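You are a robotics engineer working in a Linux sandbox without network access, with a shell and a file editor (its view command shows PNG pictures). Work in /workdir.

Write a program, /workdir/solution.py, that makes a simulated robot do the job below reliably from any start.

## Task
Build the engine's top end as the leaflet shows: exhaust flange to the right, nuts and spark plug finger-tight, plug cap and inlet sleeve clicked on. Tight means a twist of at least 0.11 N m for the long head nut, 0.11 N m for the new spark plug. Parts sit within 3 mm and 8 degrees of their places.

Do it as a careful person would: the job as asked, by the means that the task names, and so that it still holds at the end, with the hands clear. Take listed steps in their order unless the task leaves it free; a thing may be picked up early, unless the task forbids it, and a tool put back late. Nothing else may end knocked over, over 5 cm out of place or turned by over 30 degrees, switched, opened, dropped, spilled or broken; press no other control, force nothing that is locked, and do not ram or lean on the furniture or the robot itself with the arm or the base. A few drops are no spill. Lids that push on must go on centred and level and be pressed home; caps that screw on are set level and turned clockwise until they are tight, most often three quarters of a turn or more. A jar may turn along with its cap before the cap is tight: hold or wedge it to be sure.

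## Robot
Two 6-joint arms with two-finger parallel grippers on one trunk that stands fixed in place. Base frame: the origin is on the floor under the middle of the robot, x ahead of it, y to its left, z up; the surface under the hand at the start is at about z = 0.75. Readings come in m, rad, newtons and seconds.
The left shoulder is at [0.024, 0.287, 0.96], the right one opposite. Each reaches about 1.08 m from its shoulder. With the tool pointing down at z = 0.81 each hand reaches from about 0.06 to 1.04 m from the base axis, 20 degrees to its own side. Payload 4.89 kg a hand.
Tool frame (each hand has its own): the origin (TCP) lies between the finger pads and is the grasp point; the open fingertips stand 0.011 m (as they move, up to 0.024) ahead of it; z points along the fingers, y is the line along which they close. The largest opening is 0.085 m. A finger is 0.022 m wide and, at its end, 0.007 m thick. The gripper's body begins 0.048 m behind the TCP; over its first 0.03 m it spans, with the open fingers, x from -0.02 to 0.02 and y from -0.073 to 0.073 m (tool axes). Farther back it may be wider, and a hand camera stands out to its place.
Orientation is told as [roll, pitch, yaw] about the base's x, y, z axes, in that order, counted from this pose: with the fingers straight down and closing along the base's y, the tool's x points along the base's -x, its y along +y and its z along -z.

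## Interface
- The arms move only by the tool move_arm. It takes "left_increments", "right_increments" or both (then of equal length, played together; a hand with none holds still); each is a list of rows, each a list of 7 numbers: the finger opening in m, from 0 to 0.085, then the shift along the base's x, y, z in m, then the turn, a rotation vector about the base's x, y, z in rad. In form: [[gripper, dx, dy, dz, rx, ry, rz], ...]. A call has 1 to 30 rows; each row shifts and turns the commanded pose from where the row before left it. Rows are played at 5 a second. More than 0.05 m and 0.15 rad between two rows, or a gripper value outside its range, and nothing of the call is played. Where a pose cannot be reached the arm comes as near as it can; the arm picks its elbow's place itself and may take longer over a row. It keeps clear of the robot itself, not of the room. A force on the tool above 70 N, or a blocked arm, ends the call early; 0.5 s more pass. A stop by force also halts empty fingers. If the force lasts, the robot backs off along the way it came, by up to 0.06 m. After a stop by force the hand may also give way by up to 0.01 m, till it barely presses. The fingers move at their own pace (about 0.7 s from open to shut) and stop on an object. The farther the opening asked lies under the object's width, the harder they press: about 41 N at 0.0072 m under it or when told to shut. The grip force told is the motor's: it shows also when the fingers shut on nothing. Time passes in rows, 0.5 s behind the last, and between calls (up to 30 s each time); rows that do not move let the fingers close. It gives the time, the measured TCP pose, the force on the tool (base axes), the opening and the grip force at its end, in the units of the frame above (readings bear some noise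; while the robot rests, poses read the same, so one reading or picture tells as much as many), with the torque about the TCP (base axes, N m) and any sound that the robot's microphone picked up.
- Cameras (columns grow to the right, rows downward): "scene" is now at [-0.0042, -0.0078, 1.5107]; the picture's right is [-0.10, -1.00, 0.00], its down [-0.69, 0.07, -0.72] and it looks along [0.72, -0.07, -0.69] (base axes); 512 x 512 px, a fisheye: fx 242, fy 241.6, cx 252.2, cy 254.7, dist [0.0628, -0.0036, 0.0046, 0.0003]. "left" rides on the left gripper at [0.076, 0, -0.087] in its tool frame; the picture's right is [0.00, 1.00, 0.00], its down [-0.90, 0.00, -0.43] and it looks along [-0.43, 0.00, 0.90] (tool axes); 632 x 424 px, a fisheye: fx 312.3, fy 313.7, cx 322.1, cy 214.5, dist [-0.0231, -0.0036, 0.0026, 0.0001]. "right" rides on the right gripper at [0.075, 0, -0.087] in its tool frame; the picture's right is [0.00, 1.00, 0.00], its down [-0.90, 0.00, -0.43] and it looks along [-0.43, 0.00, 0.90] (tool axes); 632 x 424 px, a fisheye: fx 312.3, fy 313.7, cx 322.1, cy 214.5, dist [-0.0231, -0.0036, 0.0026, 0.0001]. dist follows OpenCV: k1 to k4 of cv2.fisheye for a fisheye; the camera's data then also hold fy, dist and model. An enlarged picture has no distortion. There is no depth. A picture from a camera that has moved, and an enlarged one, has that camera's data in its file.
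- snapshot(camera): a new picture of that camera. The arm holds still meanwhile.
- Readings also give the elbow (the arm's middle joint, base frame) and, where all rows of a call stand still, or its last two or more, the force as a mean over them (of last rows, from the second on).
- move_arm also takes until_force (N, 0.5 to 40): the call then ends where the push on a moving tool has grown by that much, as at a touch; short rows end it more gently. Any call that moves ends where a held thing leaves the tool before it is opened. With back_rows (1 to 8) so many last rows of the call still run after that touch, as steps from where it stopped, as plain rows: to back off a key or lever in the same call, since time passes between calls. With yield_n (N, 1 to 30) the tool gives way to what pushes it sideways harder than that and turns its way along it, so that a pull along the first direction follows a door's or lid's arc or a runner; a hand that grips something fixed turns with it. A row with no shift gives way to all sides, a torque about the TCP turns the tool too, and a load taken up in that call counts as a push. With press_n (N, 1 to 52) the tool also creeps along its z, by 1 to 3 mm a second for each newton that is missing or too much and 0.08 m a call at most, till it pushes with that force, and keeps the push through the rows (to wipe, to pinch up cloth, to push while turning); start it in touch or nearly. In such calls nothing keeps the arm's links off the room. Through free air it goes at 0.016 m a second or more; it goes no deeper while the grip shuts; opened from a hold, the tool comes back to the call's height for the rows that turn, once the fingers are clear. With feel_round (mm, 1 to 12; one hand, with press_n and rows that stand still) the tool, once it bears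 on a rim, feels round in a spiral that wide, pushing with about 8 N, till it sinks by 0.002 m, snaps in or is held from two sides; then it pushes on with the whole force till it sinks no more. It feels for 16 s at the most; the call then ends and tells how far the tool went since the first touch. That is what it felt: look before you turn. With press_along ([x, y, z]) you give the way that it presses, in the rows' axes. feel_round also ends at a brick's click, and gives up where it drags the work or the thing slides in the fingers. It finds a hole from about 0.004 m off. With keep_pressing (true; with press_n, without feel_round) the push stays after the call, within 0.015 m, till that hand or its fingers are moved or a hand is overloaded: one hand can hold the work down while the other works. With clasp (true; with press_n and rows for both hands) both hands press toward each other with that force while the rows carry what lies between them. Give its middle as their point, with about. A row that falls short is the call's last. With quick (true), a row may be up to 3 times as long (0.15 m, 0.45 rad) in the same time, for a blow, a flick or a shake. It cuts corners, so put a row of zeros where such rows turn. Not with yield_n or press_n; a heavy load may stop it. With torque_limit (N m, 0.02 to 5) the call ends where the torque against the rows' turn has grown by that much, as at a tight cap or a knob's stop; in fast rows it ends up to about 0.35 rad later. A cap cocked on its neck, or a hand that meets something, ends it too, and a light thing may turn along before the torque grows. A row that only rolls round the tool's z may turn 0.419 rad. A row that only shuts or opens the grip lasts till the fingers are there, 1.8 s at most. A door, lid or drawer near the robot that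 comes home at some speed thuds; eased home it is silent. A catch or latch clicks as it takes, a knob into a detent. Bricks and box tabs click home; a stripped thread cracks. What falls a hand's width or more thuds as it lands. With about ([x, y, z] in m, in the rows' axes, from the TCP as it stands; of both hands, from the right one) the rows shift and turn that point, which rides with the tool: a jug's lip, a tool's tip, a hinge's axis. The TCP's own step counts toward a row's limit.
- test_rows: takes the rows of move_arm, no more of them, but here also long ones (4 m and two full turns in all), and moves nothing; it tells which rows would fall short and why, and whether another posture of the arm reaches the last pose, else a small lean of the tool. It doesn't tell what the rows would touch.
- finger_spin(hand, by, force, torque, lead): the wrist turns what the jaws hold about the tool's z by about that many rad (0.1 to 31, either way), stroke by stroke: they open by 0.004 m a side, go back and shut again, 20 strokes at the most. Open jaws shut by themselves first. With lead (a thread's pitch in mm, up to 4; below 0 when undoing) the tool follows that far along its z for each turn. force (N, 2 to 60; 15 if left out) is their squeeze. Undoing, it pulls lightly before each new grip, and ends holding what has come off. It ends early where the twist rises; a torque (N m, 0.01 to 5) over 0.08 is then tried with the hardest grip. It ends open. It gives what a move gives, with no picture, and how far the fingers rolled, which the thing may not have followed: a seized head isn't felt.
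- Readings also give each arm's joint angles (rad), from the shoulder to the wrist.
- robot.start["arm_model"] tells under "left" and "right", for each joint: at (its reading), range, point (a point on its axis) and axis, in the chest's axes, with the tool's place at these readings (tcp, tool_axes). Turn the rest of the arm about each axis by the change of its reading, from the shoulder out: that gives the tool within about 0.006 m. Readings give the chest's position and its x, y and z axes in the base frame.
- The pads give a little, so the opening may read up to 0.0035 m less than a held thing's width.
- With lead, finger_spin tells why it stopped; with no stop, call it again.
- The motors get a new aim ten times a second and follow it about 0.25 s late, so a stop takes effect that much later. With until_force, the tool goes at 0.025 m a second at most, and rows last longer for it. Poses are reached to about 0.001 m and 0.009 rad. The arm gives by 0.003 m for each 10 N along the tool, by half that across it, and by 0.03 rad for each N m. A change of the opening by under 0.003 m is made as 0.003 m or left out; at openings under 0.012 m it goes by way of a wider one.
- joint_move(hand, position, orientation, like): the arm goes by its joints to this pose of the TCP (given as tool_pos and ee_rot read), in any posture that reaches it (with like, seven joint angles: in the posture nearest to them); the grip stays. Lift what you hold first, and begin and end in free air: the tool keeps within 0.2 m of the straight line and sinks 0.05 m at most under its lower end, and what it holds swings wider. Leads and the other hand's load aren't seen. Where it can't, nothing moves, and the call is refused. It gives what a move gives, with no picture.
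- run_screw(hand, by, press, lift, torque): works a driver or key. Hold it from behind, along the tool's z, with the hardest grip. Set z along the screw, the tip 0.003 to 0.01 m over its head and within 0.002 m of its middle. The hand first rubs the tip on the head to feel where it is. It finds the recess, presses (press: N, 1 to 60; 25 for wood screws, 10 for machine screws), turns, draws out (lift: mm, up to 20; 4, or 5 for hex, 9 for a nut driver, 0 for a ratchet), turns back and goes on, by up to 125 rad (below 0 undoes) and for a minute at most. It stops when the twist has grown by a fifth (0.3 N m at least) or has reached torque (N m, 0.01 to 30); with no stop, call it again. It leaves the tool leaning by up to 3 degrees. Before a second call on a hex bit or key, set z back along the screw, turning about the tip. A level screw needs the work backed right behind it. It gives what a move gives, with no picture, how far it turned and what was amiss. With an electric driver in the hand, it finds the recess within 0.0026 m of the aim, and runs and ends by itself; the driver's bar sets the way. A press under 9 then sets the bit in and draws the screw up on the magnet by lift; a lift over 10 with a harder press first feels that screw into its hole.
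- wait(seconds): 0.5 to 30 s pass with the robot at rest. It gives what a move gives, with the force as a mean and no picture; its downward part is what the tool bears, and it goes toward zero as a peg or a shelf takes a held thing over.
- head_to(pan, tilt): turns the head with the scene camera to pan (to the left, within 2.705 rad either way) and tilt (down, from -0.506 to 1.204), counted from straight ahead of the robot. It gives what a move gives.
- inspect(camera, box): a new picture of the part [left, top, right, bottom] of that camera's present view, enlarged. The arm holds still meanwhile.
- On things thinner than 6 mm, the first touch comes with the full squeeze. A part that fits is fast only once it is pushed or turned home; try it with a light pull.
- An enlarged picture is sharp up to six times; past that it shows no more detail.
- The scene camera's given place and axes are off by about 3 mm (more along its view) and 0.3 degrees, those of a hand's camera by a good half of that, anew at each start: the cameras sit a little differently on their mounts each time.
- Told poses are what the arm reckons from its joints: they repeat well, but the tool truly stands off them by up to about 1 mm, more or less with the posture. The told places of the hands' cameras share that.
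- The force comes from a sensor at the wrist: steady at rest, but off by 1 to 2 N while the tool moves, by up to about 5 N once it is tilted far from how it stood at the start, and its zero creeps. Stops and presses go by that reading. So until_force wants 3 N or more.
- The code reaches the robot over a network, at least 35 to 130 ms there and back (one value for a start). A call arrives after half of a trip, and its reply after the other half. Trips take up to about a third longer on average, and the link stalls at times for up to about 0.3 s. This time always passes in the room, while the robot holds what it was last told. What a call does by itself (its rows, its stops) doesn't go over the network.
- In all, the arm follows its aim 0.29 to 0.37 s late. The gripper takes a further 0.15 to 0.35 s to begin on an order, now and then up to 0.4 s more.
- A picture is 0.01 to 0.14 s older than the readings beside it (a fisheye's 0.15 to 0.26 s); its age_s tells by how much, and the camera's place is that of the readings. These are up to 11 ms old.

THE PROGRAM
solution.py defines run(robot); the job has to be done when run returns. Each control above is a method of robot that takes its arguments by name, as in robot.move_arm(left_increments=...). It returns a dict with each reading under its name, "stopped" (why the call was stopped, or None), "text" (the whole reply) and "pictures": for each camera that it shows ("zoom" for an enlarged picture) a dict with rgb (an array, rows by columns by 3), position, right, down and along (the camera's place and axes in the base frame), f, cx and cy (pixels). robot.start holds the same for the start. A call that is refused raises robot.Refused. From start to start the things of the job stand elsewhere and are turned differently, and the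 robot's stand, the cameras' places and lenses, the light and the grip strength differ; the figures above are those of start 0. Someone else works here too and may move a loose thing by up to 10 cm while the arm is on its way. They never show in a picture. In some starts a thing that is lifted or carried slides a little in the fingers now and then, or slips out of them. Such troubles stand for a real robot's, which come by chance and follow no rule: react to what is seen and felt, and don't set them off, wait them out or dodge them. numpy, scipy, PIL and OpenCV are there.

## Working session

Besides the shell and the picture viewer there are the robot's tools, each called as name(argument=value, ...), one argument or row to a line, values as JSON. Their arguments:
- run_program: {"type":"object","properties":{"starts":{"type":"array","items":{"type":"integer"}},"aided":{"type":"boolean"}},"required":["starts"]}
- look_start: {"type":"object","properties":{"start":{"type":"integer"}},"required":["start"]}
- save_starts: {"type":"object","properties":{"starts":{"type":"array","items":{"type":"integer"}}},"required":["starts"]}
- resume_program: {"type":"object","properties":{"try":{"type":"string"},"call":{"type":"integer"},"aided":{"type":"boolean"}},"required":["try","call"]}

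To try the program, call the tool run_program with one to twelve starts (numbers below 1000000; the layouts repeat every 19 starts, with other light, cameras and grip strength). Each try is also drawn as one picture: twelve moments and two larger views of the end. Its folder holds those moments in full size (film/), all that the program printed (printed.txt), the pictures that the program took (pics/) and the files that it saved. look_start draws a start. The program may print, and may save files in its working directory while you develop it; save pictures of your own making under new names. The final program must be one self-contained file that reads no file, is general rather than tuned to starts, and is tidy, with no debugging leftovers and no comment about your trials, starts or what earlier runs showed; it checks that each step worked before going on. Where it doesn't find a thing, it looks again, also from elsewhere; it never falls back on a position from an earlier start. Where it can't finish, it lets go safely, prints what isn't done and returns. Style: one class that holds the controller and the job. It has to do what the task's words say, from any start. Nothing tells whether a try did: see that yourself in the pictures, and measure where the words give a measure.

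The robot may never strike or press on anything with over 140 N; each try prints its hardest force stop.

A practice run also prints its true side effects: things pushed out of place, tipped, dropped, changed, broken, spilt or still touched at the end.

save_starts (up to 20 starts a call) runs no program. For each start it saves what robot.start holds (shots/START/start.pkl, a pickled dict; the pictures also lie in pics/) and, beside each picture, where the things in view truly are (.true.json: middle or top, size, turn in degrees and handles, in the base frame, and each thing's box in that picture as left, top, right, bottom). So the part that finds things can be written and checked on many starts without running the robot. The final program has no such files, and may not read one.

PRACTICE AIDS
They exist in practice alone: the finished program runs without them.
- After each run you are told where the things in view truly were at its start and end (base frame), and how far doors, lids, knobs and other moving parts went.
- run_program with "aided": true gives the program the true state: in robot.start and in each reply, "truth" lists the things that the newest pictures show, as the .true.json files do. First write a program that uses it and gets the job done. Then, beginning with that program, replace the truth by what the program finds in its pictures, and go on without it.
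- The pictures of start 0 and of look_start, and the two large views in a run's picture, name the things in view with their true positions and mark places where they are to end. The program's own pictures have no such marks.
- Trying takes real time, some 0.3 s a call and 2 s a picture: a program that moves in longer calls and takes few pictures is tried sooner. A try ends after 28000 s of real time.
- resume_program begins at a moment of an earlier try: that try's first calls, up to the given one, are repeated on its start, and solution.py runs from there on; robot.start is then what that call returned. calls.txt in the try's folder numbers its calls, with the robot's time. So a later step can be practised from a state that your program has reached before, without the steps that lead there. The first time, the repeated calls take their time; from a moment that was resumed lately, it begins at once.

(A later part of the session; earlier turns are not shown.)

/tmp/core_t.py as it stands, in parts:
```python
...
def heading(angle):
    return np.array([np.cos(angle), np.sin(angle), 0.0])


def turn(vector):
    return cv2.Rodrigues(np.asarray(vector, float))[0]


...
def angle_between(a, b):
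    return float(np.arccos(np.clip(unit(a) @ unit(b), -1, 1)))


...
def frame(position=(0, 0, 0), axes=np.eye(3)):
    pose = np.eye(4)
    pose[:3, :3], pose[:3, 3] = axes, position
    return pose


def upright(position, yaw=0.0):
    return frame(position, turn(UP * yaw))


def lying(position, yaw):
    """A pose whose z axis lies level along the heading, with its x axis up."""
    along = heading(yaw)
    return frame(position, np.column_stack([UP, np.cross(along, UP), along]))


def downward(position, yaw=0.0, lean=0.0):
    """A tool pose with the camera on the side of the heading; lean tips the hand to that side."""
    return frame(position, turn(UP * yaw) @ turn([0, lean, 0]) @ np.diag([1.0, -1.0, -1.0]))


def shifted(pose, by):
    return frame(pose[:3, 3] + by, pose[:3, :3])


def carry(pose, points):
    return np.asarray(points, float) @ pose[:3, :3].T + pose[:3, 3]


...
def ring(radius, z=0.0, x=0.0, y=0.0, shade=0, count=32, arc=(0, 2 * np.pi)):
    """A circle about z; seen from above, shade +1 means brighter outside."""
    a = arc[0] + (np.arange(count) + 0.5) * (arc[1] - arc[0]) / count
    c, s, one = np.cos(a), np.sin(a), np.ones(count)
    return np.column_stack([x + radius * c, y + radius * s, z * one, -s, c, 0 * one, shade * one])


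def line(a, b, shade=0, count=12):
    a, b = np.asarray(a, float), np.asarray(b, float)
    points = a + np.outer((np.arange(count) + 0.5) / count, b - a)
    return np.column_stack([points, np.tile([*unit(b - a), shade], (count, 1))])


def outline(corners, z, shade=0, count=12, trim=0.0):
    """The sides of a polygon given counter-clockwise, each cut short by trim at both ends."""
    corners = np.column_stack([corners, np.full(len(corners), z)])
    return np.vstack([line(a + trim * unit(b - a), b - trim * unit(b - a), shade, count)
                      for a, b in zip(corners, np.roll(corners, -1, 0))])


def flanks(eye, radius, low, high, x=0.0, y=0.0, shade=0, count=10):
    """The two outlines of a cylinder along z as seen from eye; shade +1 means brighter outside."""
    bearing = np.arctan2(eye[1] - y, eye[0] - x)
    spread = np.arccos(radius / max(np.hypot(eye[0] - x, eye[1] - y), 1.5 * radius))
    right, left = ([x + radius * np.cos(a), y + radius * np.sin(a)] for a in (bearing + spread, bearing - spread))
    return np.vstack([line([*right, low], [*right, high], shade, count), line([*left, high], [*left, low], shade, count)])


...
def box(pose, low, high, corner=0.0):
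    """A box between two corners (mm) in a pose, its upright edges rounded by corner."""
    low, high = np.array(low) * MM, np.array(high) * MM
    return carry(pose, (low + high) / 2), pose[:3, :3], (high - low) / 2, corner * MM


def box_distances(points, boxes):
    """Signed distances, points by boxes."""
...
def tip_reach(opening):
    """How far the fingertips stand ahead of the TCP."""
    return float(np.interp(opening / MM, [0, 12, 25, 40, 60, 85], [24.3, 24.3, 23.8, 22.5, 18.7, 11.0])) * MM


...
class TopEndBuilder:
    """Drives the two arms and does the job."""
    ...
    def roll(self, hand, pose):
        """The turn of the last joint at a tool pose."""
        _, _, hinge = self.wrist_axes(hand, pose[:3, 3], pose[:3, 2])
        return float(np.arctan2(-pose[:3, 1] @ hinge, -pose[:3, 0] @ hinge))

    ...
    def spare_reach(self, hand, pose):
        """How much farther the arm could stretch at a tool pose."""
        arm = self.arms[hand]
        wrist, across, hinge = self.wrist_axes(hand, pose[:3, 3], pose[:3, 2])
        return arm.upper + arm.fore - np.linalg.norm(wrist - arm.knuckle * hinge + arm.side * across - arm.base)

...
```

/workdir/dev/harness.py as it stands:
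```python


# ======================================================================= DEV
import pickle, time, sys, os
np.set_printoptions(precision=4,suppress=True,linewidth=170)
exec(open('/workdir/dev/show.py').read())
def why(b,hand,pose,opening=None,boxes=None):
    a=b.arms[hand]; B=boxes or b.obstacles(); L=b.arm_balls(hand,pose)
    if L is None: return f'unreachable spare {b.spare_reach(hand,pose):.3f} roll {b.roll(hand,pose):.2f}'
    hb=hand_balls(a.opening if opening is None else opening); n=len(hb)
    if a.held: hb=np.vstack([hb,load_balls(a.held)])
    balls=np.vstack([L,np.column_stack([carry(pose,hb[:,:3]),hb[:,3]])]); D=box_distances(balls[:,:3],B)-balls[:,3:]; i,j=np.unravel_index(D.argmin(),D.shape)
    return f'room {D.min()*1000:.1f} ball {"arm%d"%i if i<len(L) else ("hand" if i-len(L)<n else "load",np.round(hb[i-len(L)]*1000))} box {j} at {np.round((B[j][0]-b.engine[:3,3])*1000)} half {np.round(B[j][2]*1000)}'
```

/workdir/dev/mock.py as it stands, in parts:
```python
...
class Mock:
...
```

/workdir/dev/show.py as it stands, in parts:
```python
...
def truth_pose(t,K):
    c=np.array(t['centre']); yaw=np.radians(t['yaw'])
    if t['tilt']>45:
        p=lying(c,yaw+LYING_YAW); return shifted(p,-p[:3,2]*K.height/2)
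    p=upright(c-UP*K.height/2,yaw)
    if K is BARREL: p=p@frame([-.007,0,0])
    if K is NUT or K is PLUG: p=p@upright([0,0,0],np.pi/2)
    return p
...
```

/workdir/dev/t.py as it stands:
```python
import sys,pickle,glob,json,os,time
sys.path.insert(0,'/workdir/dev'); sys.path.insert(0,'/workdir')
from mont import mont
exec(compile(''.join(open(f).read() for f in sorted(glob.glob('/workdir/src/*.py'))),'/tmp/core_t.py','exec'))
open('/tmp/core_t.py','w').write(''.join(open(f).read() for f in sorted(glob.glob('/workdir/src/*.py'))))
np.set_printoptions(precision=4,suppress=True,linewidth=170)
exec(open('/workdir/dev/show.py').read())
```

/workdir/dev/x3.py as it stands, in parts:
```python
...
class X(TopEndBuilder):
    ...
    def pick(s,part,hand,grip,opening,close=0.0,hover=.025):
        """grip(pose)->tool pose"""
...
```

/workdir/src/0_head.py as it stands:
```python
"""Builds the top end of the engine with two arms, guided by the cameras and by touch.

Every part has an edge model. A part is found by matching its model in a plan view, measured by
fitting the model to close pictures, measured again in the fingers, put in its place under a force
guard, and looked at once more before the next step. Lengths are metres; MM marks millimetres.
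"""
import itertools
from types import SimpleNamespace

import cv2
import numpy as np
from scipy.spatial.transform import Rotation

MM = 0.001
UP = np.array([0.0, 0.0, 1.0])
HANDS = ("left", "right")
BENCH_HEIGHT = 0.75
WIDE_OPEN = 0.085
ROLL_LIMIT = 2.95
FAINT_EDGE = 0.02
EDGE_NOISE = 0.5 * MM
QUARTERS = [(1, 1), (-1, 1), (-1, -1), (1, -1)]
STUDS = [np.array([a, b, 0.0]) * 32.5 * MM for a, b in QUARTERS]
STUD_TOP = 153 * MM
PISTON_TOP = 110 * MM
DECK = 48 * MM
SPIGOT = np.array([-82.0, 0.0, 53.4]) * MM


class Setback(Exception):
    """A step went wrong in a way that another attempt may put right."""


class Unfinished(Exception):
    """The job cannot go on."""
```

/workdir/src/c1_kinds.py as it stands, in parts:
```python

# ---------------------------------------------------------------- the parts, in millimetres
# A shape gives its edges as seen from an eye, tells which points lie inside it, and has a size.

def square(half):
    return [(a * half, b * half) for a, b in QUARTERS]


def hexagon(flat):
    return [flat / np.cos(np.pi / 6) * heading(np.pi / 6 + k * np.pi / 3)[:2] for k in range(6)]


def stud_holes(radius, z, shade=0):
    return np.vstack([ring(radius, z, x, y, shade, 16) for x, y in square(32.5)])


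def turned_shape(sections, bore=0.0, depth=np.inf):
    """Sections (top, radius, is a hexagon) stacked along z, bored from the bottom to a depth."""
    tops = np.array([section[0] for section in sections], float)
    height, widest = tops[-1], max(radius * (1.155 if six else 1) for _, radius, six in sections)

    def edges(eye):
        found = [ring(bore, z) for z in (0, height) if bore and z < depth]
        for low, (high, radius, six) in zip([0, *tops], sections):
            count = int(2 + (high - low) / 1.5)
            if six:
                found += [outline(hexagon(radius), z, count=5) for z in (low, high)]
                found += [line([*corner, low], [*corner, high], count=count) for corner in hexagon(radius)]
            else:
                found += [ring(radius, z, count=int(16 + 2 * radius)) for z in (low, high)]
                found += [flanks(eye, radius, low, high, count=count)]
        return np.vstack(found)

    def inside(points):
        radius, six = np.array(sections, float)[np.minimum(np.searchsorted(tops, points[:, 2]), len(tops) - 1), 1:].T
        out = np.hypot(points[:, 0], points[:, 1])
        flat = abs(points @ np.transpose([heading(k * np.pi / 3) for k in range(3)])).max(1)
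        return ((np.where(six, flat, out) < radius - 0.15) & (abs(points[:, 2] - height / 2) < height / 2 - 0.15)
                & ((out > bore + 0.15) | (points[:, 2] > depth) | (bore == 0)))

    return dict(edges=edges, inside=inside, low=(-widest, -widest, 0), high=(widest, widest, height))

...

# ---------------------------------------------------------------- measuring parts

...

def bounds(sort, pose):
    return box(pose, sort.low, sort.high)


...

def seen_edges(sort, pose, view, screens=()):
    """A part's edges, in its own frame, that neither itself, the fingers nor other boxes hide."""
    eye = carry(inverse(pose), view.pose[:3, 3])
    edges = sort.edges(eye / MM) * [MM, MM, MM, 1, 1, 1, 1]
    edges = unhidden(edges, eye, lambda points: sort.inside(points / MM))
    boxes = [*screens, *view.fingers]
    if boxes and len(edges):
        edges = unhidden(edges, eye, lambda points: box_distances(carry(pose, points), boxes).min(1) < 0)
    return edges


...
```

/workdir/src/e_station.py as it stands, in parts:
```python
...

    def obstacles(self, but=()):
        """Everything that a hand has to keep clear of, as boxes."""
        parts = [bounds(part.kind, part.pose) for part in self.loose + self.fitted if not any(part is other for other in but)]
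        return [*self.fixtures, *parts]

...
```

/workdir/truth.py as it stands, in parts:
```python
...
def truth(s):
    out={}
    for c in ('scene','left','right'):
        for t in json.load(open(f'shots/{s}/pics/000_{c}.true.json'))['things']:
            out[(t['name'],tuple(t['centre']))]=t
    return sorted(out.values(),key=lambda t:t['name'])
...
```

View /tmp/m.png

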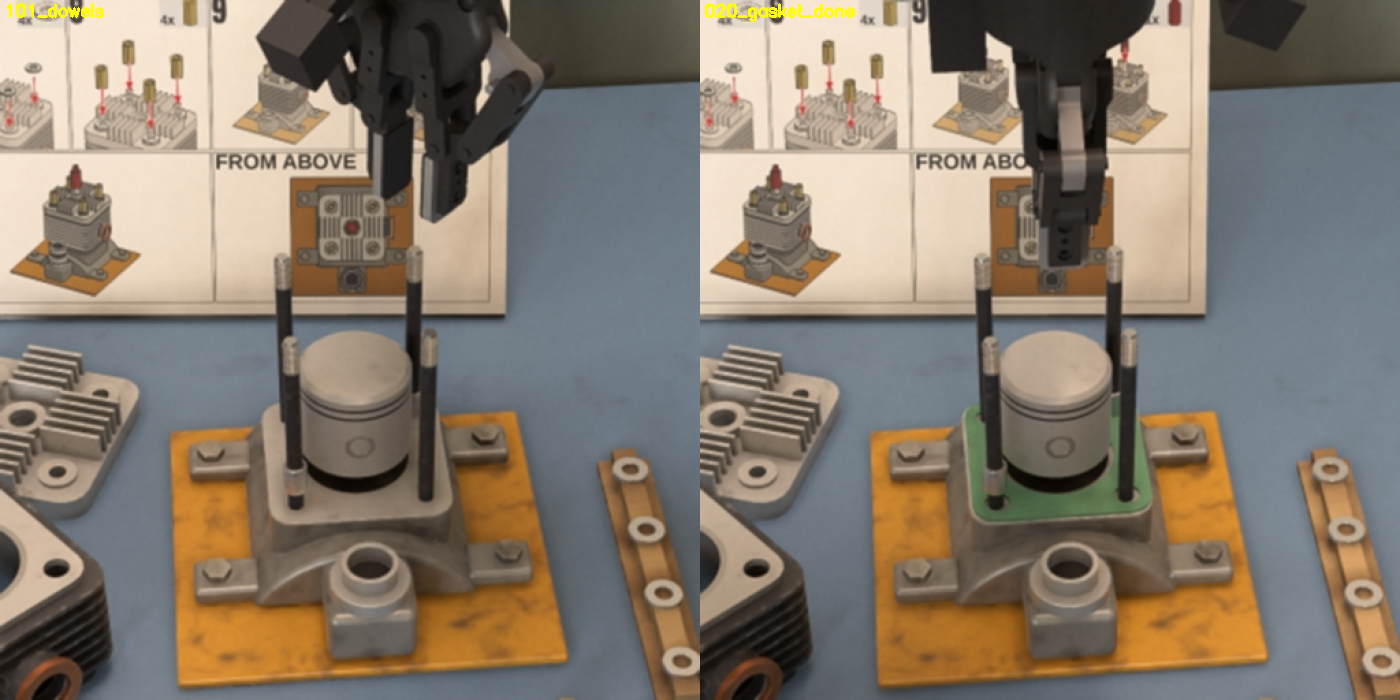

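```bash
cd /workdir && python3 - <<'E'
p='src/c1_kinds.py'; s=open(p).read()
a=s.index('# ---------------------------------------------------------------- the parts, in millimetres')
b=s.index('# ---------------------------------------------------------------- measuring parts')
new='''# ---------------------------------------------------------------- the parts, in millimetres
# A shape gives its edges as seen from an eye, tells which points lie inside it, and lists the
# boxes (low corner, high corner, rounding) that it fills.

def square(half):
    return [(a * half, b * half) for a, b in QUARTERS]


def hexagon(flat):
    return [flat / np.cos(np.pi / 6) * heading(np.pi / 6 + k * np.pi / 3)[:2] for k in range(6)]


def stud_holes(radius, z, shade=0):
    return np.vstack([ring(radius, z, x, y, shade, 16) for x, y in square(32.5)])


def post(radius, low, high, x=0.0, y=0.0):
    return (x - radius, y - radius, low), (x + radius, y + radius, high), radius


def slab(half, low, high):
    return (-half, -half, low), (half, half, high), 10


def turned_shape(sections, bore=0.0, depth=np.inf):
    """Sections (top, radius, is a hexagon) stacked along z, bored from the bottom to a depth."""
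    tops = np.array([section[0] for section in sections], float)
    height = tops[-1]

    def edges(eye):
        found = [ring(bore, z) for z in (0, height) if bore and z < depth]
        for low, (high, radius, six) in zip([0, *tops], sections):
            count = int(2 + (high - low) / 1.5)
            if six:
                found += [outline(hexagon(radius), z, count=5) for z in (low, high)]
                found += [line([*corner, low], [*corner, high], count=count) for corner in hexagon(radius)]
            else:
                found += [ring(radius, z, count=int(16 + 2 * radius)) for z in (low, high)]
                found += [flanks(eye, radius, low, high, count=count)]
        return np.vstack(found)

    def inside(points):
        radius, six = np.array(sections, float)[np.minimum(np.searchsorted(tops, points[:, 2]), len(tops) - 1), 1:].T
        out = np.hypot(points[:, 0], points[:, 1])
        flat = abs(points @ np.transpose([heading(k * np.pi / 3) for k in range(3)])).max(1)
        return ((np.where(six, flat, out) < radius - 0.15) & (abs(points[:, 2] - height / 2) < height / 2 - 0.15)
                & ((out > bore + 0.15) | (points[:, 2] > depth) | (bore == 0)))

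    return dict(edges=edges, inside=inside, solids=[post(radius * (1.155 if six else 1), low, high)
                                                    for low, (high, radius, six) in zip([0, *tops], sections)])


def gasket_shape(bore, hole):
    found = np.vstack([outline(square(45), 1.5, count=20, trim=12), ring(bore, 1.5, count=64), stud_holes(hole, 1.5)])
    return dict(edges=lambda eye: found, inside=lambda points: points[:, 2] < 0, solids=[slab(45, 0, 1.5)])


def barrel_shape():
    found = np.vstack([outline(square(45), 70, -1, 20, trim=12), ring(28.5, 69, shade=1, count=64), stud_holes(6.05, 70, 1)])
    return dict(edges=lambda eye: found, inside=lambda points: points[:, 2] < 0,
                solids=[slab(52, 0, 65), slab(45, 0, 70), ((40, -18, 15), (66, 18, 52), 0)])


def head_shape():
    fins = [(x, y, 16.5) for x in (-15, -7.5, 0, 7.5, 15) for y in (-33.5, 33.5)]
    fins += [(side * x, 0, 15.3) for x in (20, 27.3, 34.6, 42, 49.3) for side in (-1, 1)]
    found = np.vstack([outline(square(52), 12, count=20, trim=15), stud_holes(4.6, 15, 1), stud_holes(10.2, 15),
                       ring(7.4, 18, shade=1), ring(12.7, 18),
                       *[line([x + side * 1.2, y - half, 30], [x + side * 1.2, y + half, 30], count=3)
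                         for x, y, half in fins for side in (-1, 1)]])
    middle, half = np.array([(x, y) for x, y, _ in fins]), np.array([(1.1, half) for _, _, half in fins])

    def inside(points):
        return (points[:, 2] < 29.8) & (abs(points[:, None, :2] - middle) < half).all(-1).any(-1)

    groups = [((x - wide, y - long, 0), (x + wide, y + long, 30), 0) for side in (-1, 1)
              for x, y, wide, long in ((0, side * 33.5, 16.2, 16.5), (side * 34.65, 0, 15.85, 15.3))]
    return dict(edges=lambda eye: found, inside=inside, solids=[slab(52, 0, 11.5), *groups])


def engine_shape():
    fixed = np.vstack([outline([(77.8, 95.7), (-107.6, 95.7), (-107.6, -95.7), (77.8, -95.7)], 3.6, count=24),
                       outline(square(46), 48, -1, 16, trim=12), ring(25.65, 110, shade=-1, count=48),
                       ring(11.1, 53.4, -82, shade=1), ring(13.6, 53.4, -82), stud_holes(3, 153)])

    def inside(points):
        x, y, z = points.T
        return ((np.hypot(x, y) < 26) & (z < 109)) | ((abs(x) < 60) & (abs(y) < 50) & (z < 40)) | (
            (np.hypot(x + 82, y) < 17) & (z < 50))

    solids = [((-108, -96, 0), (78, 96, 17), 0), ((-101, -20, 0), (0, 20, 42), 0), ((-64, -56, 0), (64, 56, 48), 0),
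              post(13.6, 0, 53.4, -82), post(27.5, 0, 110), *[post(4, 0, 153, x, y) for x, y in square(32.5)]]
    return dict(edges=lambda eye: np.vstack([fixed, *[flanks(eye, 3.95, 100, 135, x, y, 1) for x, y in square(32.5)]]),
                inside=inside, solids=solids)


# ---------------------------------------------------------------- grips

def pinch(point, width, yaw=0.0, lean=0.0, cant=0.0, cost=0.0):
    """A grip: the tool in the part's frame, with the middle of the fingertips at a point."""
    tips = downward(np.array(point) * MM, yaw, lean) @ frame(axes=turn([cant, 0, 0]))
    return SimpleNamespace(tool=tips @ frame([0, 0, -tip_reach(width * MM)]), width=width * MM, cost=cost + abs(lean) + abs(cant))


def top_grips(depth, width, yaws=(0.0,), x=0.0, y=0.0, leans=(0, -0.12, 0.12, -0.25, 0.25), cants=(0,), cost=0.0):
    """Grips from above whose lowest finger corner stands at the height depth."""
    return [pinch((x, y, depth + 11 * abs(np.sin(lean))), width, yaw, lean, cant, cost)
            for yaw, lean, cant in itertools.product(yaws, leans, cants)]


def side_grips(along, width, lies_at):
    """Grips on a part that lies on its side. Those that lean towards its top can stand it up."""
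    return [pinch((-min(lies_at - 0.9 - 11 * abs(np.sin(slant)), 7), 0, along), width, np.pi, slant - np.pi / 2)
            for slant in (0.44, 0.52, 0.0, -0.3)]


def web_grips(bore):
    inner = np.sqrt(bore ** 2 - 11 ** 2)
    return top_grips(-4, 45 - inner, SIDEWAYS, -(45 + inner) / 2, leans=(0, -0.15, 0.15), cants=(0, -0.11, 0.11, -0.2, 0.2))


def wall_grips():
    return [grip for k in range(4) for grip in
            top_grips(61, 25.7, np.add(SIDEWAYS, k * np.pi / 2), *(39.15 * heading(k * np.pi / 2)[:2]))]


def kind(name, shape, grips, count=1, period=0.0, rest=0.0, lies=None, reversible=False, squeeze=8.0):
    """A sort of part.

    It looks the same after a turn by period (0: any turn) and is laid out rest above the bench. If it
    can lie on its side, lies is: where along it to grip, its width there, and the height of its axis.
    """
    low, high = np.min([s[0] for s in shape["solids"]], 0) * MM, np.max([s[1] for s in shape["solids"]], 0) * MM
    return SimpleNamespace(name=name, grips=grips, count=count, period=period, rest=rest * MM, reversible=reversible,
                           side_grips=lies and side_grips(*lies), lies_at=lies and lies[2] * MM, squeeze=squeeze * MM,
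                           low=low, high=high, height=high[2], radius=np.hypot(high[0], high[2] / 2), **shape)


SIDEWAYS = (-np.pi / 2, np.pi / 2)
ENGINE = kind("engine", engine_shape(), [], period=2 * np.pi)
DOWEL = kind("hollow dowel", turned_shape([(16, 5.6, False)], 4.4), top_grips(2.5, 11.5, leans=(-0.45, -0.55)),
             2, lies=(11, 11.5, 5.75), reversible=True)
FOOT_GASKET = kind("green foot gasket", gasket_shape(29.3, 6.2), web_grips(29.3), period=np.pi / 2, rest=12, squeeze=3)
BARREL = kind("cylinder barrel", barrel_shape(), wall_grips(), period=2 * np.pi)
HEAD_GASKET = kind("copper head gasket", gasket_shape(28.8, 4.5), web_grips(28.8), period=np.pi / 2, rest=12, squeeze=3)
HEAD = kind("cylinder head", head_shape(), top_grips(18, 32.4, SIDEWAYS, y=30) + top_grips(18, 30.6, (0, np.pi), x=31, cost=0.1),
            period=np.pi)
WASHER = kind("head washer", turned_shape([(2.4, 9.5, False)], 4.6),
              [pinch((7, 0, -1), 19, yaw, lean) for yaw in (0, np.pi) for lean in (0, -0.12, 0.12)], 4, rest=12)
NUT = kind("long head nut", turned_shape([(24, 6.5, True)], 4.2), top_grips(14.5, 13, [np.pi / 2], leans=[0]),
           4, period=np.pi / 3, lies=(12, 15, 6.5), reversible=True)
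PLUG = kind("new spark plug", turned_shape([(12, 7, False), (17, 10, False), (27, 10.5, True), (59, 5.9, False), (66, 3, False)]),
            top_grips(31, 11.8, leans=[0]), lies=(42, 11.8, 10.5))
CAP = kind("red plug cap", turned_shape([(35, 10, False), (46, 5.5, False)], 6.3, 30), top_grips(14, 20), lies=(20, 20, 10))
SLEEVE = kind("inlet sleeve", turned_shape([(32, 17.8, False)], 13.3), top_grips(12, 36), lies=(16, 36, 18.5), reversible=True)
KINDS = [DOWEL, FOOT_GASKET, BARREL, HEAD_GASKET, HEAD, WASHER, NUT, PLUG, CAP, SLEEVE]


# ---------------------------------------------------------------- the leaflet

def step(sort, place, height, entry=153, let_go=None, yaw=0.0, finish="set"):
    """A part's seat in the engine's frame. Its bottom first meets the engine at the height entry,
    and the hand leaves it at the height let_go."""
    return SimpleNamespace(kind=sort, pose=upright(np.array([*place, height]) * MM, yaw), finish=finish,
                           entry=(entry - height) * MM, let_go=0.0 if let_go is None else (let_go - height) * MM)


MIDDLE, STUDS = (0, 0), square(32.5)
LEAFLET = [step(DOWEL, STUDS[1], 48), step(DOWEL, STUDS[3], 48),
           step(FOOT_GASKET, MIDDLE, 48, let_go=116),
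           step(BARREL, MIDDLE, 49.5, yaw=-np.pi / 2),
           step(HEAD_GASKET, MIDDLE, 119.5, let_go=125.5),
           step(HEAD, MIDDLE, 121, let_go=131, yaw=np.pi / 2),
           *[step(WASHER, stud, 136, let_go=148.5) for stud in STUDS],
           *[step(NUT, STUDS[k], 138.4, finish="screw") for k in (0, 2, 1, 3)],
           step(PLUG, MIDDLE, 127, entry=139, finish="screw"),
           step(CAP, MIDDLE, 163, entry=193, finish="click"),
           step(SLEEVE, (-82, 0), 42, entry=53.4, finish="click")]


'''
s=s[:a]+new+s[b:]
a=s.index('def bounds('); b=s.index('def seen_edges(')
s=s[:a]+'''def solids(sort, pose):
    return [box(pose, *solid) for solid in sort.solids]


def is_lying(pose):
    return abs(pose[2, 2]) < 0.7


def likenesses(sort, pose):
    """The poses in which a part looks as it does in this one."""
    if is_lying(pose):
        return [pose, pose @ frame([0, 0, sort.height], turn([np.pi, 0, 0]))][:1 + sort.reversible]
    return [pose @ upright((0, 0, 0), yaw) for yaw in np.arange(0, 6.28, sort.period or np.pi / 12)]


def load_balls(held):
    """A held part as balls in the tool frame."""
    low, high = held.kind.low, held.kind.high
    radius = min(0.012, (high - low).min() / 2)
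    lines = [np.linspace(a + radius, b - radius, int((b - a) / 0.02) + 2) for a, b in zip(low, high)]
    points = carry(held.grip, list(itertools.product(*lines)))
    return np.column_stack([points, np.full(len(points), radius)])


'''+s[b:]
open(p,'w').write(s)
p='src/0_head.py'; s=open(p).read()
a=s.index('STUDS = '); b=s.index('\n\nclass Setback')
s=s[:a]+'PICK_PLAY = 9 * MM\nRELEASE_PLAY = 5 * MM\nHOVER = 16 * MM\n'+s[b:]
open(p,'w').write(s)
p='src/e_station.py'; s=open(p).read()
s=s.replace('''        parts = [bounds(part.kind, part.pose) for part in self.loose + self.fitted if not any(part is other for other in but)]
        return [*self.fixtures, *parts]''','''        parts = [part for part in self.loose + self.fitted if part is not but]
        return [*self.fixtures, *solids(ENGINE, self.engine), *[b for part in parts for b in solids(part.kind, part.pose)]]''').replace('def obstacles(self, but=()):','def obstacles(self, but=None):').replace('as boxes."""','as boxes; the first is the bench."""')
open(p,'w').write(s)
E
cat > src/f_plan.py <<'E'

    # ------------------------------------------------------------ choosing hand and grip

    def station_cost(self, hand, tool, opening, rise, boxes):
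        """How awkward it is to work at a tool pose and come to it from rise above; inf if it cannot be done."""
        raised = shifted(tool, rise * UP)
        if self.room(hand, tool, boxes[:1], opening) < -MM or self.room(hand, raised, boxes, opening) < 3 * MM:
            return np.inf
        room = self.room(hand, tool, boxes[1:], opening)
        if room < -0.5 * MM:
            return np.inf
        spare = min(self.spare_reach(hand, tool), self.spare_reach(hand, raised))
        return (0.5 * np.exp(-room / (6 * MM)) + 0.6 * np.exp(-spare / 0.015)
                + 0.03 * abs(self.roll(hand, tool)) + 0.5 * max(abs(self.roll(hand, tool)) - 2.5, 0))

    def moves(self, part, goals, rise):
        """The ways to take a part to one of the goal poses, the easiest first."""
        sort, boxes, found = part.kind, self.obstacles(but=part), []
        for hand, grip in itertools.product(HANDS, sort.side_grips if is_lying(part.pose) else sort.grips):
            picks = [(self.station_cost(hand, self.above_bench(pose @ grip.tool), grip.width + PICK_PLAY, 0.03, boxes), pose)
                     for pose in likenesses(sort, part.pose)]
            cost, start = min(picks, key=lambda pick: pick[0])
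            for goal in goals if cost < np.inf else []:
                total = cost + grip.cost + self.station_cost(hand, goal @ grip.tool, grip.width + RELEASE_PLAY, rise, boxes)
                total += 0.3 * (np.sign(self.arms[hand].base[1]) != np.sign((start - self.engine)[1, 3]))
                found.append(SimpleNamespace(cost=total, hand=hand, grip=grip, start=start, goal=goal))
        return sorted((move for move in found if move.cost < np.inf), key=lambda move: move.cost)

    def above_bench(self, tool):
        """A grasp pose, raised if need be so that the fingertips stay off the bench."""
        lowest = carry(tool, [[x, 0, tip_reach(0.02)] for x in (-0.011, 0.011)])[:, 2].min()
        return shifted(tool, max(self.engine[2, 3] + 0.3 * MM - lowest, 0) * UP)

    def fitting_move(self, part, seat):
        """The easiest way to take a part straight to its seat, or None."""
        if is_lying(part.pose):
            return None
        goals = likenesses(part.kind, shifted(self.engine @ seat.pose, seat.let_go * UP))
        return next(iter(self.moves(part, goals, seat.entry - seat.let_go + HOVER)), None)

    def free_spots(self, part):
        """Places on the bench with room round them, the nearest and freest first."""
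        spots = carry(self.engine, [(x, y, 0) for x in np.arange(-0.16, 0.13, 0.02) for y in np.arange(-0.46, 0.26, 0.02)])
        spots = spots[spots[:, 0] > self.engine[0, 3] - 0.185 + part.kind.radius]
        room = box_distances(spots + 2 * MM * UP, self.obstacles(but=part)[1:]).min(1) - part.kind.high[0] * 1.3
        costs = np.linalg.norm(spots - carry(self.engine, [-0.12, 0, 0]), axis=1) - 5 * np.minimum(room, 0.045)
        chosen = []
        for spot in spots[np.argsort(costs)][room[np.argsort(costs)] > 0.012]:
            if all(np.linalg.norm(spot - other) > 0.045 for other in chosen):
                chosen.append(spot)
        return chosen[:8]

    def staging_move(self, part, seat, lay=True):
        """A way to set a part down so that it can be taken to its seat from there, or None."""
        sort, yaws = part.kind, np.arange(24) * np.pi / 12
        for spot in self.free_spots(part):
            for move in self.moves(part, [upright(spot, yaw) for yaw in yaws], 0.03)[:1 + 20 * (sort.period > 2)]:
                if self.fitting_move(SimpleNamespace(kind=sort, pose=move.goal, was=part), seat):
                    return move
        for spot in self.free_spots(part) if lay and is_lying(part.pose) else []:
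            goals = [lying(spot + sort.lies_at * UP - heading(yaw) * sort.height / 2, yaw) for yaw in yaws[8:17]]
            for move in self.moves(part, goals, 0.03)[:3]:
                if self.staging_move(SimpleNamespace(kind=sort, pose=move.goal, was=part), seat, False):
                    return move
        return None
E
sed -i 's/if part is not but\]/if part is not getattr(but, "was", but)]/' src/e_station.py
cat > dev/p1.py <<'E'
from t import *
from mock import Mock
from truth import truth
exec(open('/workdir/dev/harness.py').read())
ENG={}
def setup(s):
    b=TopEndBuilder(Mock(s)); T=truth(s); byname={k.name:k for k in KINDS}
    g=[t for t in T if t['name']=='green foot gasket'][0]['centre']
    b.engine=E=upright([round((g[0]-.805)/.05)*.05+0.7745,round((g[1]-.265)/.05)*.05-0.0693,.75])
    foot=np.array([[0.941-.7745,-0.171+.0693,0],[0.98-.7745,0.25+.0693,0]])+E[:3,3]; d=foot[1]-foot[0]
    L=upright(foot.mean(0),np.arctan2(d[1],d[0])-np.pi/2)@frame((0,0,0),turn([0,np.radians(29),0]))
    b.fixtures=[box(E,*c) for c in [((-192,-660,-50),(410,452,0)),((-600,-775,-750),(600,-675,1500)),((430,-700,-750),(530,1200,1500)),((-35,460,-750),(450,1500,1500)),
           ((-144,290,0),(85,378,3)),((-144,308,0),(85,316,12)),((-144,352,0),(85,360,12)),((-143,-164,0),(35,-134,3)),((-143,-156,0),(35,-142,12)),((-134,-361,0),(-94,-321,20))]]+[box(L,(0,-212,0),(5,212,304))]
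    b.loose=[SimpleNamespace(kind=byname[t['name']],pose=truth_pose(t,byname[t['name']])) for t in T]
    return b
def desc(b,m):
    t=m.start@m.grip.tool; u=m.goal@m.grip.tool
    f=lambda t:f"lean {np.degrees(angle_between(t[:3,2],-UP)):.0f} roll {b.roll(m.hand,t):.1f} spare {b.spare_reach(m.hand,t)*1000:.0f}"
    return f"{m.hand} cost {m.cost:.2f} w {m.grip.width*1000:.0f} pick[{f(t)}] place[{f(u)}] at {np.round((m.goal[:3,3]-b.engine[:3,3])*1000)}{' LYING' if is_lying(m.goal) else ''}"
if __name__=='__main__':
  for s in map(int,sys.argv[1:]):
    b=setup(s); print('== start',s)
    for seat in LEAFLET:
        ps=[p for p in b.loose if p.kind is seat.kind]
        if ps:
            p=ps[0]; t0=time.time()
            for k in range(3):
                m=b.fitting_move(p,seat)
                if m: print(f' {seat.kind.name:20s}',desc(b,m),f'{time.time()-t0:.1f}s'); break
                m=b.staging_move(p,seat)
                if not m: print(f' {seat.kind.name:20s} NO PLAN !!!!',np.round((p.pose[:3,3]-b.engine[:3,3])*1000)); break
                print(f'   stage {seat.kind.name:14s}',desc(b,m),f'{time.time()-t0:.1f}s'); p.pose=m.goal
            b.loose=[q for q in b.loose if q is not p]
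        b.fitted.append(SimpleNamespace(kind=seat.kind,pose=b.engine@seat.pose))
E
python3 dev/p1.py 0 7 13
```

```text
== start 0
 hollow dowel         right cost 0.80 w 12 pick[lean 26 roll -0.8 spare 258] place[lean 26 roll 1.3 spare 102] at [-32.  32.  48.] 0.4s
 hollow dowel         right cost 0.77 w 12 pick[lean 26 roll 0.0 spare 171] place[lean 26 roll -1.4 spare 118] at [ 32. -32.  48.] 0.3s
 green foot gasket    left cost 0.71 w 18 pick[lean 6 roll 1.6 spare 230] place[lean 6 roll 0.4 spare 79] at [  0.   0. 116.] 0.2s
 cylinder barrel      left cost 0.55 w 26 pick[lean 0 roll -0.7 spare 201] place[lean 0 roll 0.4 spare 64] at [ 0.  0. 49.] 0.3s
 copper head gasket   left cost 0.62 w 18 pick[lean 0 roll -1.5 spare 251] place[lean 0 roll 0.4 spare 60] at [  0.   0. 126.] 0.8s
 cylinder head        left cost 0.44 w 32 pick[lean 0 roll -1.7 spare 69] place[lean 0 roll 0.5 spare 58] at [  0.   0. 131.] 0.1s
 head washer          right cost 0.59 w 19 pick[lean 0 roll -0.1 spare 207] place[lean 0 roll 0.5 spare 54] at [ 32.  32. 148.] 0.7s
 head washer          right cost 0.58 w 19 pick[lean 0 roll -0.1 spare 309] place[lean 0 roll -1.1 spare 118] at [-32.  32. 148.] 1.0s
 head washer          right cost 0.56 w 19 pick[lean 0 roll -0.1 spare 265] place[lean 0 roll 0.5 spare 151] at [-32. -32. 148.] 1.0s
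 head washer          right cost 0.58 w 19 pick[lean 0 roll -0.1 spare 162] place[lean 0 roll -1.0 spare 85] at [ 32. -32. 148.] 0.5s
   stage long head nut  right cost 1.15 w 15 pick[lean 30 roll 1.5 spare 369] place[lean 60 roll 0.8 spare 153] at [-160.    0.    0.] 0.2s
 long head nut        left cost 0.54 w 13 pick[lean 0 roll -0.2 spare 186] place[lean 0 roll -1.2 spare 24] at [ 32.  32. 138.] 0.3s
   stage long head nut  right cost 1.16 w 15 pick[lean 30 roll -1.0 spare 370] place[lean 60 roll 0.8 spare 153] at [-160.    0.    0.] 0.2s
 long head nut        left cost 0.39 w 13 pick[lean 0 roll -0.2 spare 186] place[lean 0 roll -1.1 spare 40] at [-32. -32. 138.] 0.3s
   stage long head nut  right cost 1.10 w 15 pick[lean 30 roll 0.1 spare 255] place[lean 60 roll 0.8 spare 153] at [-160.    0.    0.] 0.1s
 long head nut        left cost 0.32 w 13 pick[lean 0 roll -0.2 spare 186] place[lean 0 roll -1.1 spare 77] at [-32.  32. 138.] 0.2s
   stage long head nut  right cost 1.12 w 15 pick[lean 30 roll 1.0 spare 246] place[lean 60 roll 0.8 spare 153] at [-160.    0.    0.] 0.2s
 long head nut        right cost 0.61 w 13 pick[lean 0 roll -0.1 spare 270] place[lean 0 roll 1.3 spare 86] at [ 32. -32. 138.] 0.2s
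   stage new spark plug right cost 2.15 w 12 pick[lean 17 roll 1.4 spare 271] place[lean 107 roll -2.8 spare 163] at [-140.    0.    0.] 0.3s
 new spark plug       left cost 0.27 w 12 pick[lean 0 roll 0.3 spare 168] place[lean 0 roll 0.4 spare 32] at [  0.   0. 127.] 0.5s
   stage red plug cap   right cost 1.25 w 20 pick[lean 30 roll 2.6 spare 102] place[lean 60 roll 1.8 spare 266] at [-140.    0.    0.] 1.0s
 red plug cap         left cost 0.35 w 20 pick[lean 7 roll 0.5 spare 195] place[lean 7 roll -0.1 spare 60] at [  0.   0. 163.] 1.7s
== start 7
 hollow dowel         right cost 0.79 w 12 pick[lean 26 roll -0.3 spare 202] place[lean 26 roll 1.4 spare 91] at [-32.  32.  48.] 0.2s
 green foot gasket    left cost 0.87 w 18 pick[lean 11 roll -1.5 spare 178] place[lean 11 roll -1.1 spare 52] at [  0.   0. 116.] 0.2s
 cylinder barrel      right cost 0.75 w 26 pick[lean 0 roll -0.2 spare 116] place[lean 0 roll -0.2 spare 101] at [ 0.  0. 49.] 0.2s
 copper head gasket   left cost 0.86 w 18 pick[lean 11 roll -1.5 spare 299] place[lean 11 roll -1.1 spare 50] at [  0.   0. 126.] 0.5s
 cylinder head        right cost 0.93 w 31 pick[lean 7 roll 0.1 spare 31] place[lean 7 roll 1.4 spare 99] at [  0.   0. 131.] 0.1s
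 head washer          right cost 0.68 w 19 pick[lean 0 roll -0.0 spare 170] place[lean 0 roll 0.5 spare 30] at [ 32.  32. 148.] 0.5s
 head washer          right cost 0.58 w 19 pick[lean 0 roll -0.0 spare 275] place[lean 0 roll -1.1 spare 97] at [-32.  32. 148.] 0.6s
 head washer          right cost 0.56 w 19 pick[lean 0 roll -0.0 spare 230] place[lean 0 roll 0.6 spare 125] at [-32. -32. 148.] 0.5s
   stage long head nut  right cost 1.09 w 15 pick[lean 30 roll 0.1 spare 384] place[lean 60 roll 1.0 spare 161] at [-160.    0.    0.] 0.1s
 long head nut        right cost 0.71 w 13 pick[lean 0 roll 0.0 spare 251] place[lean 0 roll 1.3 spare 35] at [ 32.  32. 138.] 0.2s
   stage long head nut  right cost 1.17 w 15 pick[lean 30 roll 2.2 spare 157] place[lean 60 roll 1.0 spare 161] at [-160.    0.    0.] 0.2s
 long head nut        right cost 0.61 w 13 pick[lean 0 roll 0.0 spare 251] place[lean 0 roll 1.4 spare 117] at [-32. -32. 138.] 0.2s
   stage long head nut  right cost 1.14 w 15 pick[lean 30 roll -0.3 spare 168] place[lean 60 roll 1.0 spare 161] at [-160.    0.    0.] 0.1s
 long head nut        right cost 0.61 w 13 pick[lean 0 roll 0.0 spare 251] place[lean 0 roll 1.3 spare 93] at [-32.  32. 138.] 0.2s
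   stage long head nut  right cost 1.15 w 15 pick[lean 30 roll 1.1 spare 190] place[lean 60 roll 1.0 spare 161] at [-160.    0.    0.] 0.1s
 long head nut        right cost 0.63 w 13 pick[lean 0 roll 0.0 spare 251] place[lean 0 roll 1.4 spare 58] at [ 32. -32. 138.] 0.2s
 new spark plug       NO PLAN !!!! [ -51. -325.    9.]
   stage red plug cap   right cost 1.71 w 20 pick[lean 0 roll 2.3 spare 47] place[lean 0 roll -0.3 spare 231] at [-117.    0.   10.] LYING 0.9s
   stage red plug cap   left cost 1.16 w 20 pick[lean 30 roll 0.6 spare 188] place[lean 60 roll -1.5 spare 86] at [-140.    0.    0.] 1.7s
 red plug cap         right cost 0.51 w 20 pick[lean 0 roll -0.3 spare 233] place[lean 0 roll 0.1 spare 69] at [  0.   0. 163.] 2.3s
 inlet sleeve         right cost 0.28 w 36 pick[lean 7 roll 0.1 spare 215] place[lean 7 roll 0.0 spare 207] at [-82.   0.  42.] 0.3s
== start 13
 hollow dowel         right cost 0.85 w 12 pick[lean 26 roll 2.2 spare 76] place[lean 26 roll 2.1 spare 91] at [-32.  32.  48.] 0.1s
 hollow dowel         right cost 0.88 w 12 pick[lean 26 roll -2.3 spare 80] place[lean 26 roll -1.8 spare 71] at [ 32. -32.  48.] 0.1s
 green foot gasket    left cost 0.61 w 18 pick[lean 0 roll 1.5 spare 165] place[lean 0 roll 0.3 spare 66] at [  0.   0. 116.] 0.2s
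 cylinder barrel      left cost 0.49 w 26 pick[lean 0 roll 0.1 spare 193] place[lean 0 roll -1.2 spare 86] at [ 0.  0. 49.] 0.1s
 copper head gasket   left cost 0.61 w 18 pick[lean 0 roll 1.4 spare 289] place[lean 0 roll 0.3 spare 64] at [  0.   0. 126.] 0.4s
 cylinder head        left cost 0.37 w 32 pick[lean 0 roll 0.4 spare 84] place[lean 0 roll 0.3 spare 68] at [  0.   0. 131.] 0.1s
 head washer          left cost 1.17 w 19 pick[lean 7 roll 0.5 spare 35] place[lean 7 roll 1.1 spare 38] at [ 32.  32. 148.] 0.6s
 head washer          right cost 0.75 w 19 pick[lean 0 roll -0.3 spare 224] place[lean 0 roll -1.2 spare 25] at [-32.  32. 148.] 0.8s
 head washer          right cost 0.58 w 19 pick[lean 0 roll -0.2 spare 182] place[lean 0 roll 0.4 spare 63] at [-32. -32. 148.] 0.9s
 head washer          right cost 1.18 w 19 pick[lean 7 roll -0.2 spare 115] place[lean 7 roll -1.1 spare 10] at [ 32. -32. 148.] 0.4s
   stage long head nut  right cost 1.10 w 15 pick[lean 30 roll -0.4 spare 396] place[lean 60 roll 1.1 spare 106] at [-160.    0.    0.] 0.2s
 long head nut        left cost 0.50 w 13 pick[lean 0 roll -0.1 spare 206] place[lean 0 roll -1.3 spare 26] at [ 32.  32. 138.] 0.2s
   stage long head nut  right cost 1.12 w 15 pick[lean 30 roll -0.6 spare 310] place[lean 60 roll 1.1 spare 106] at [-160.    0.    0.] 0.2s
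 long head nut        left cost 0.34 w 13 pick[lean 0 roll -0.1 spare 206] place[lean 0 roll -1.2 spare 54] at [-32. -32. 138.] 0.2s
   stage long head nut  right cost 1.13 w 15 pick[lean 30 roll -0.7 spare 160] place[lean 60 roll 1.1 spare 106] at [-160.    0.    0.] 0.1s
 long head nut        left cost 0.31 w 13 pick[lean 0 roll -0.1 spare 206] place[lean 0 roll -1.3 spare 83] at [-32.  32. 138.] 0.2s
 long head nut        NO PLAN !!!! [-124. -214.    0.]
   stage new spark plug right cost 1.17 w 12 pick[lean 30 roll -1.2 spare 214] place[lean 60 roll 1.9 spare 68] at [-120.  160.    0.] 0.2s
 new spark plug       left cost 0.20 w 12 pick[lean 0 roll -0.1 spare 239] place[lean 0 roll 0.3 spare 39] at [  0.   0. 127.] 0.3s
   stage red plug cap   right cost 1.17 w 20 pick[lean 30 roll 1.3 spare 220] place[lean 60 roll 1.6 spare 158] at [-140.    0.    0.] 0.7s
 red plug cap         left cost 0.33 w 20 pick[lean 7 roll 0.4 spare 217] place[lean 7 roll 0.1 spare 67] at [  0.   0. 163.] 1.3s
```

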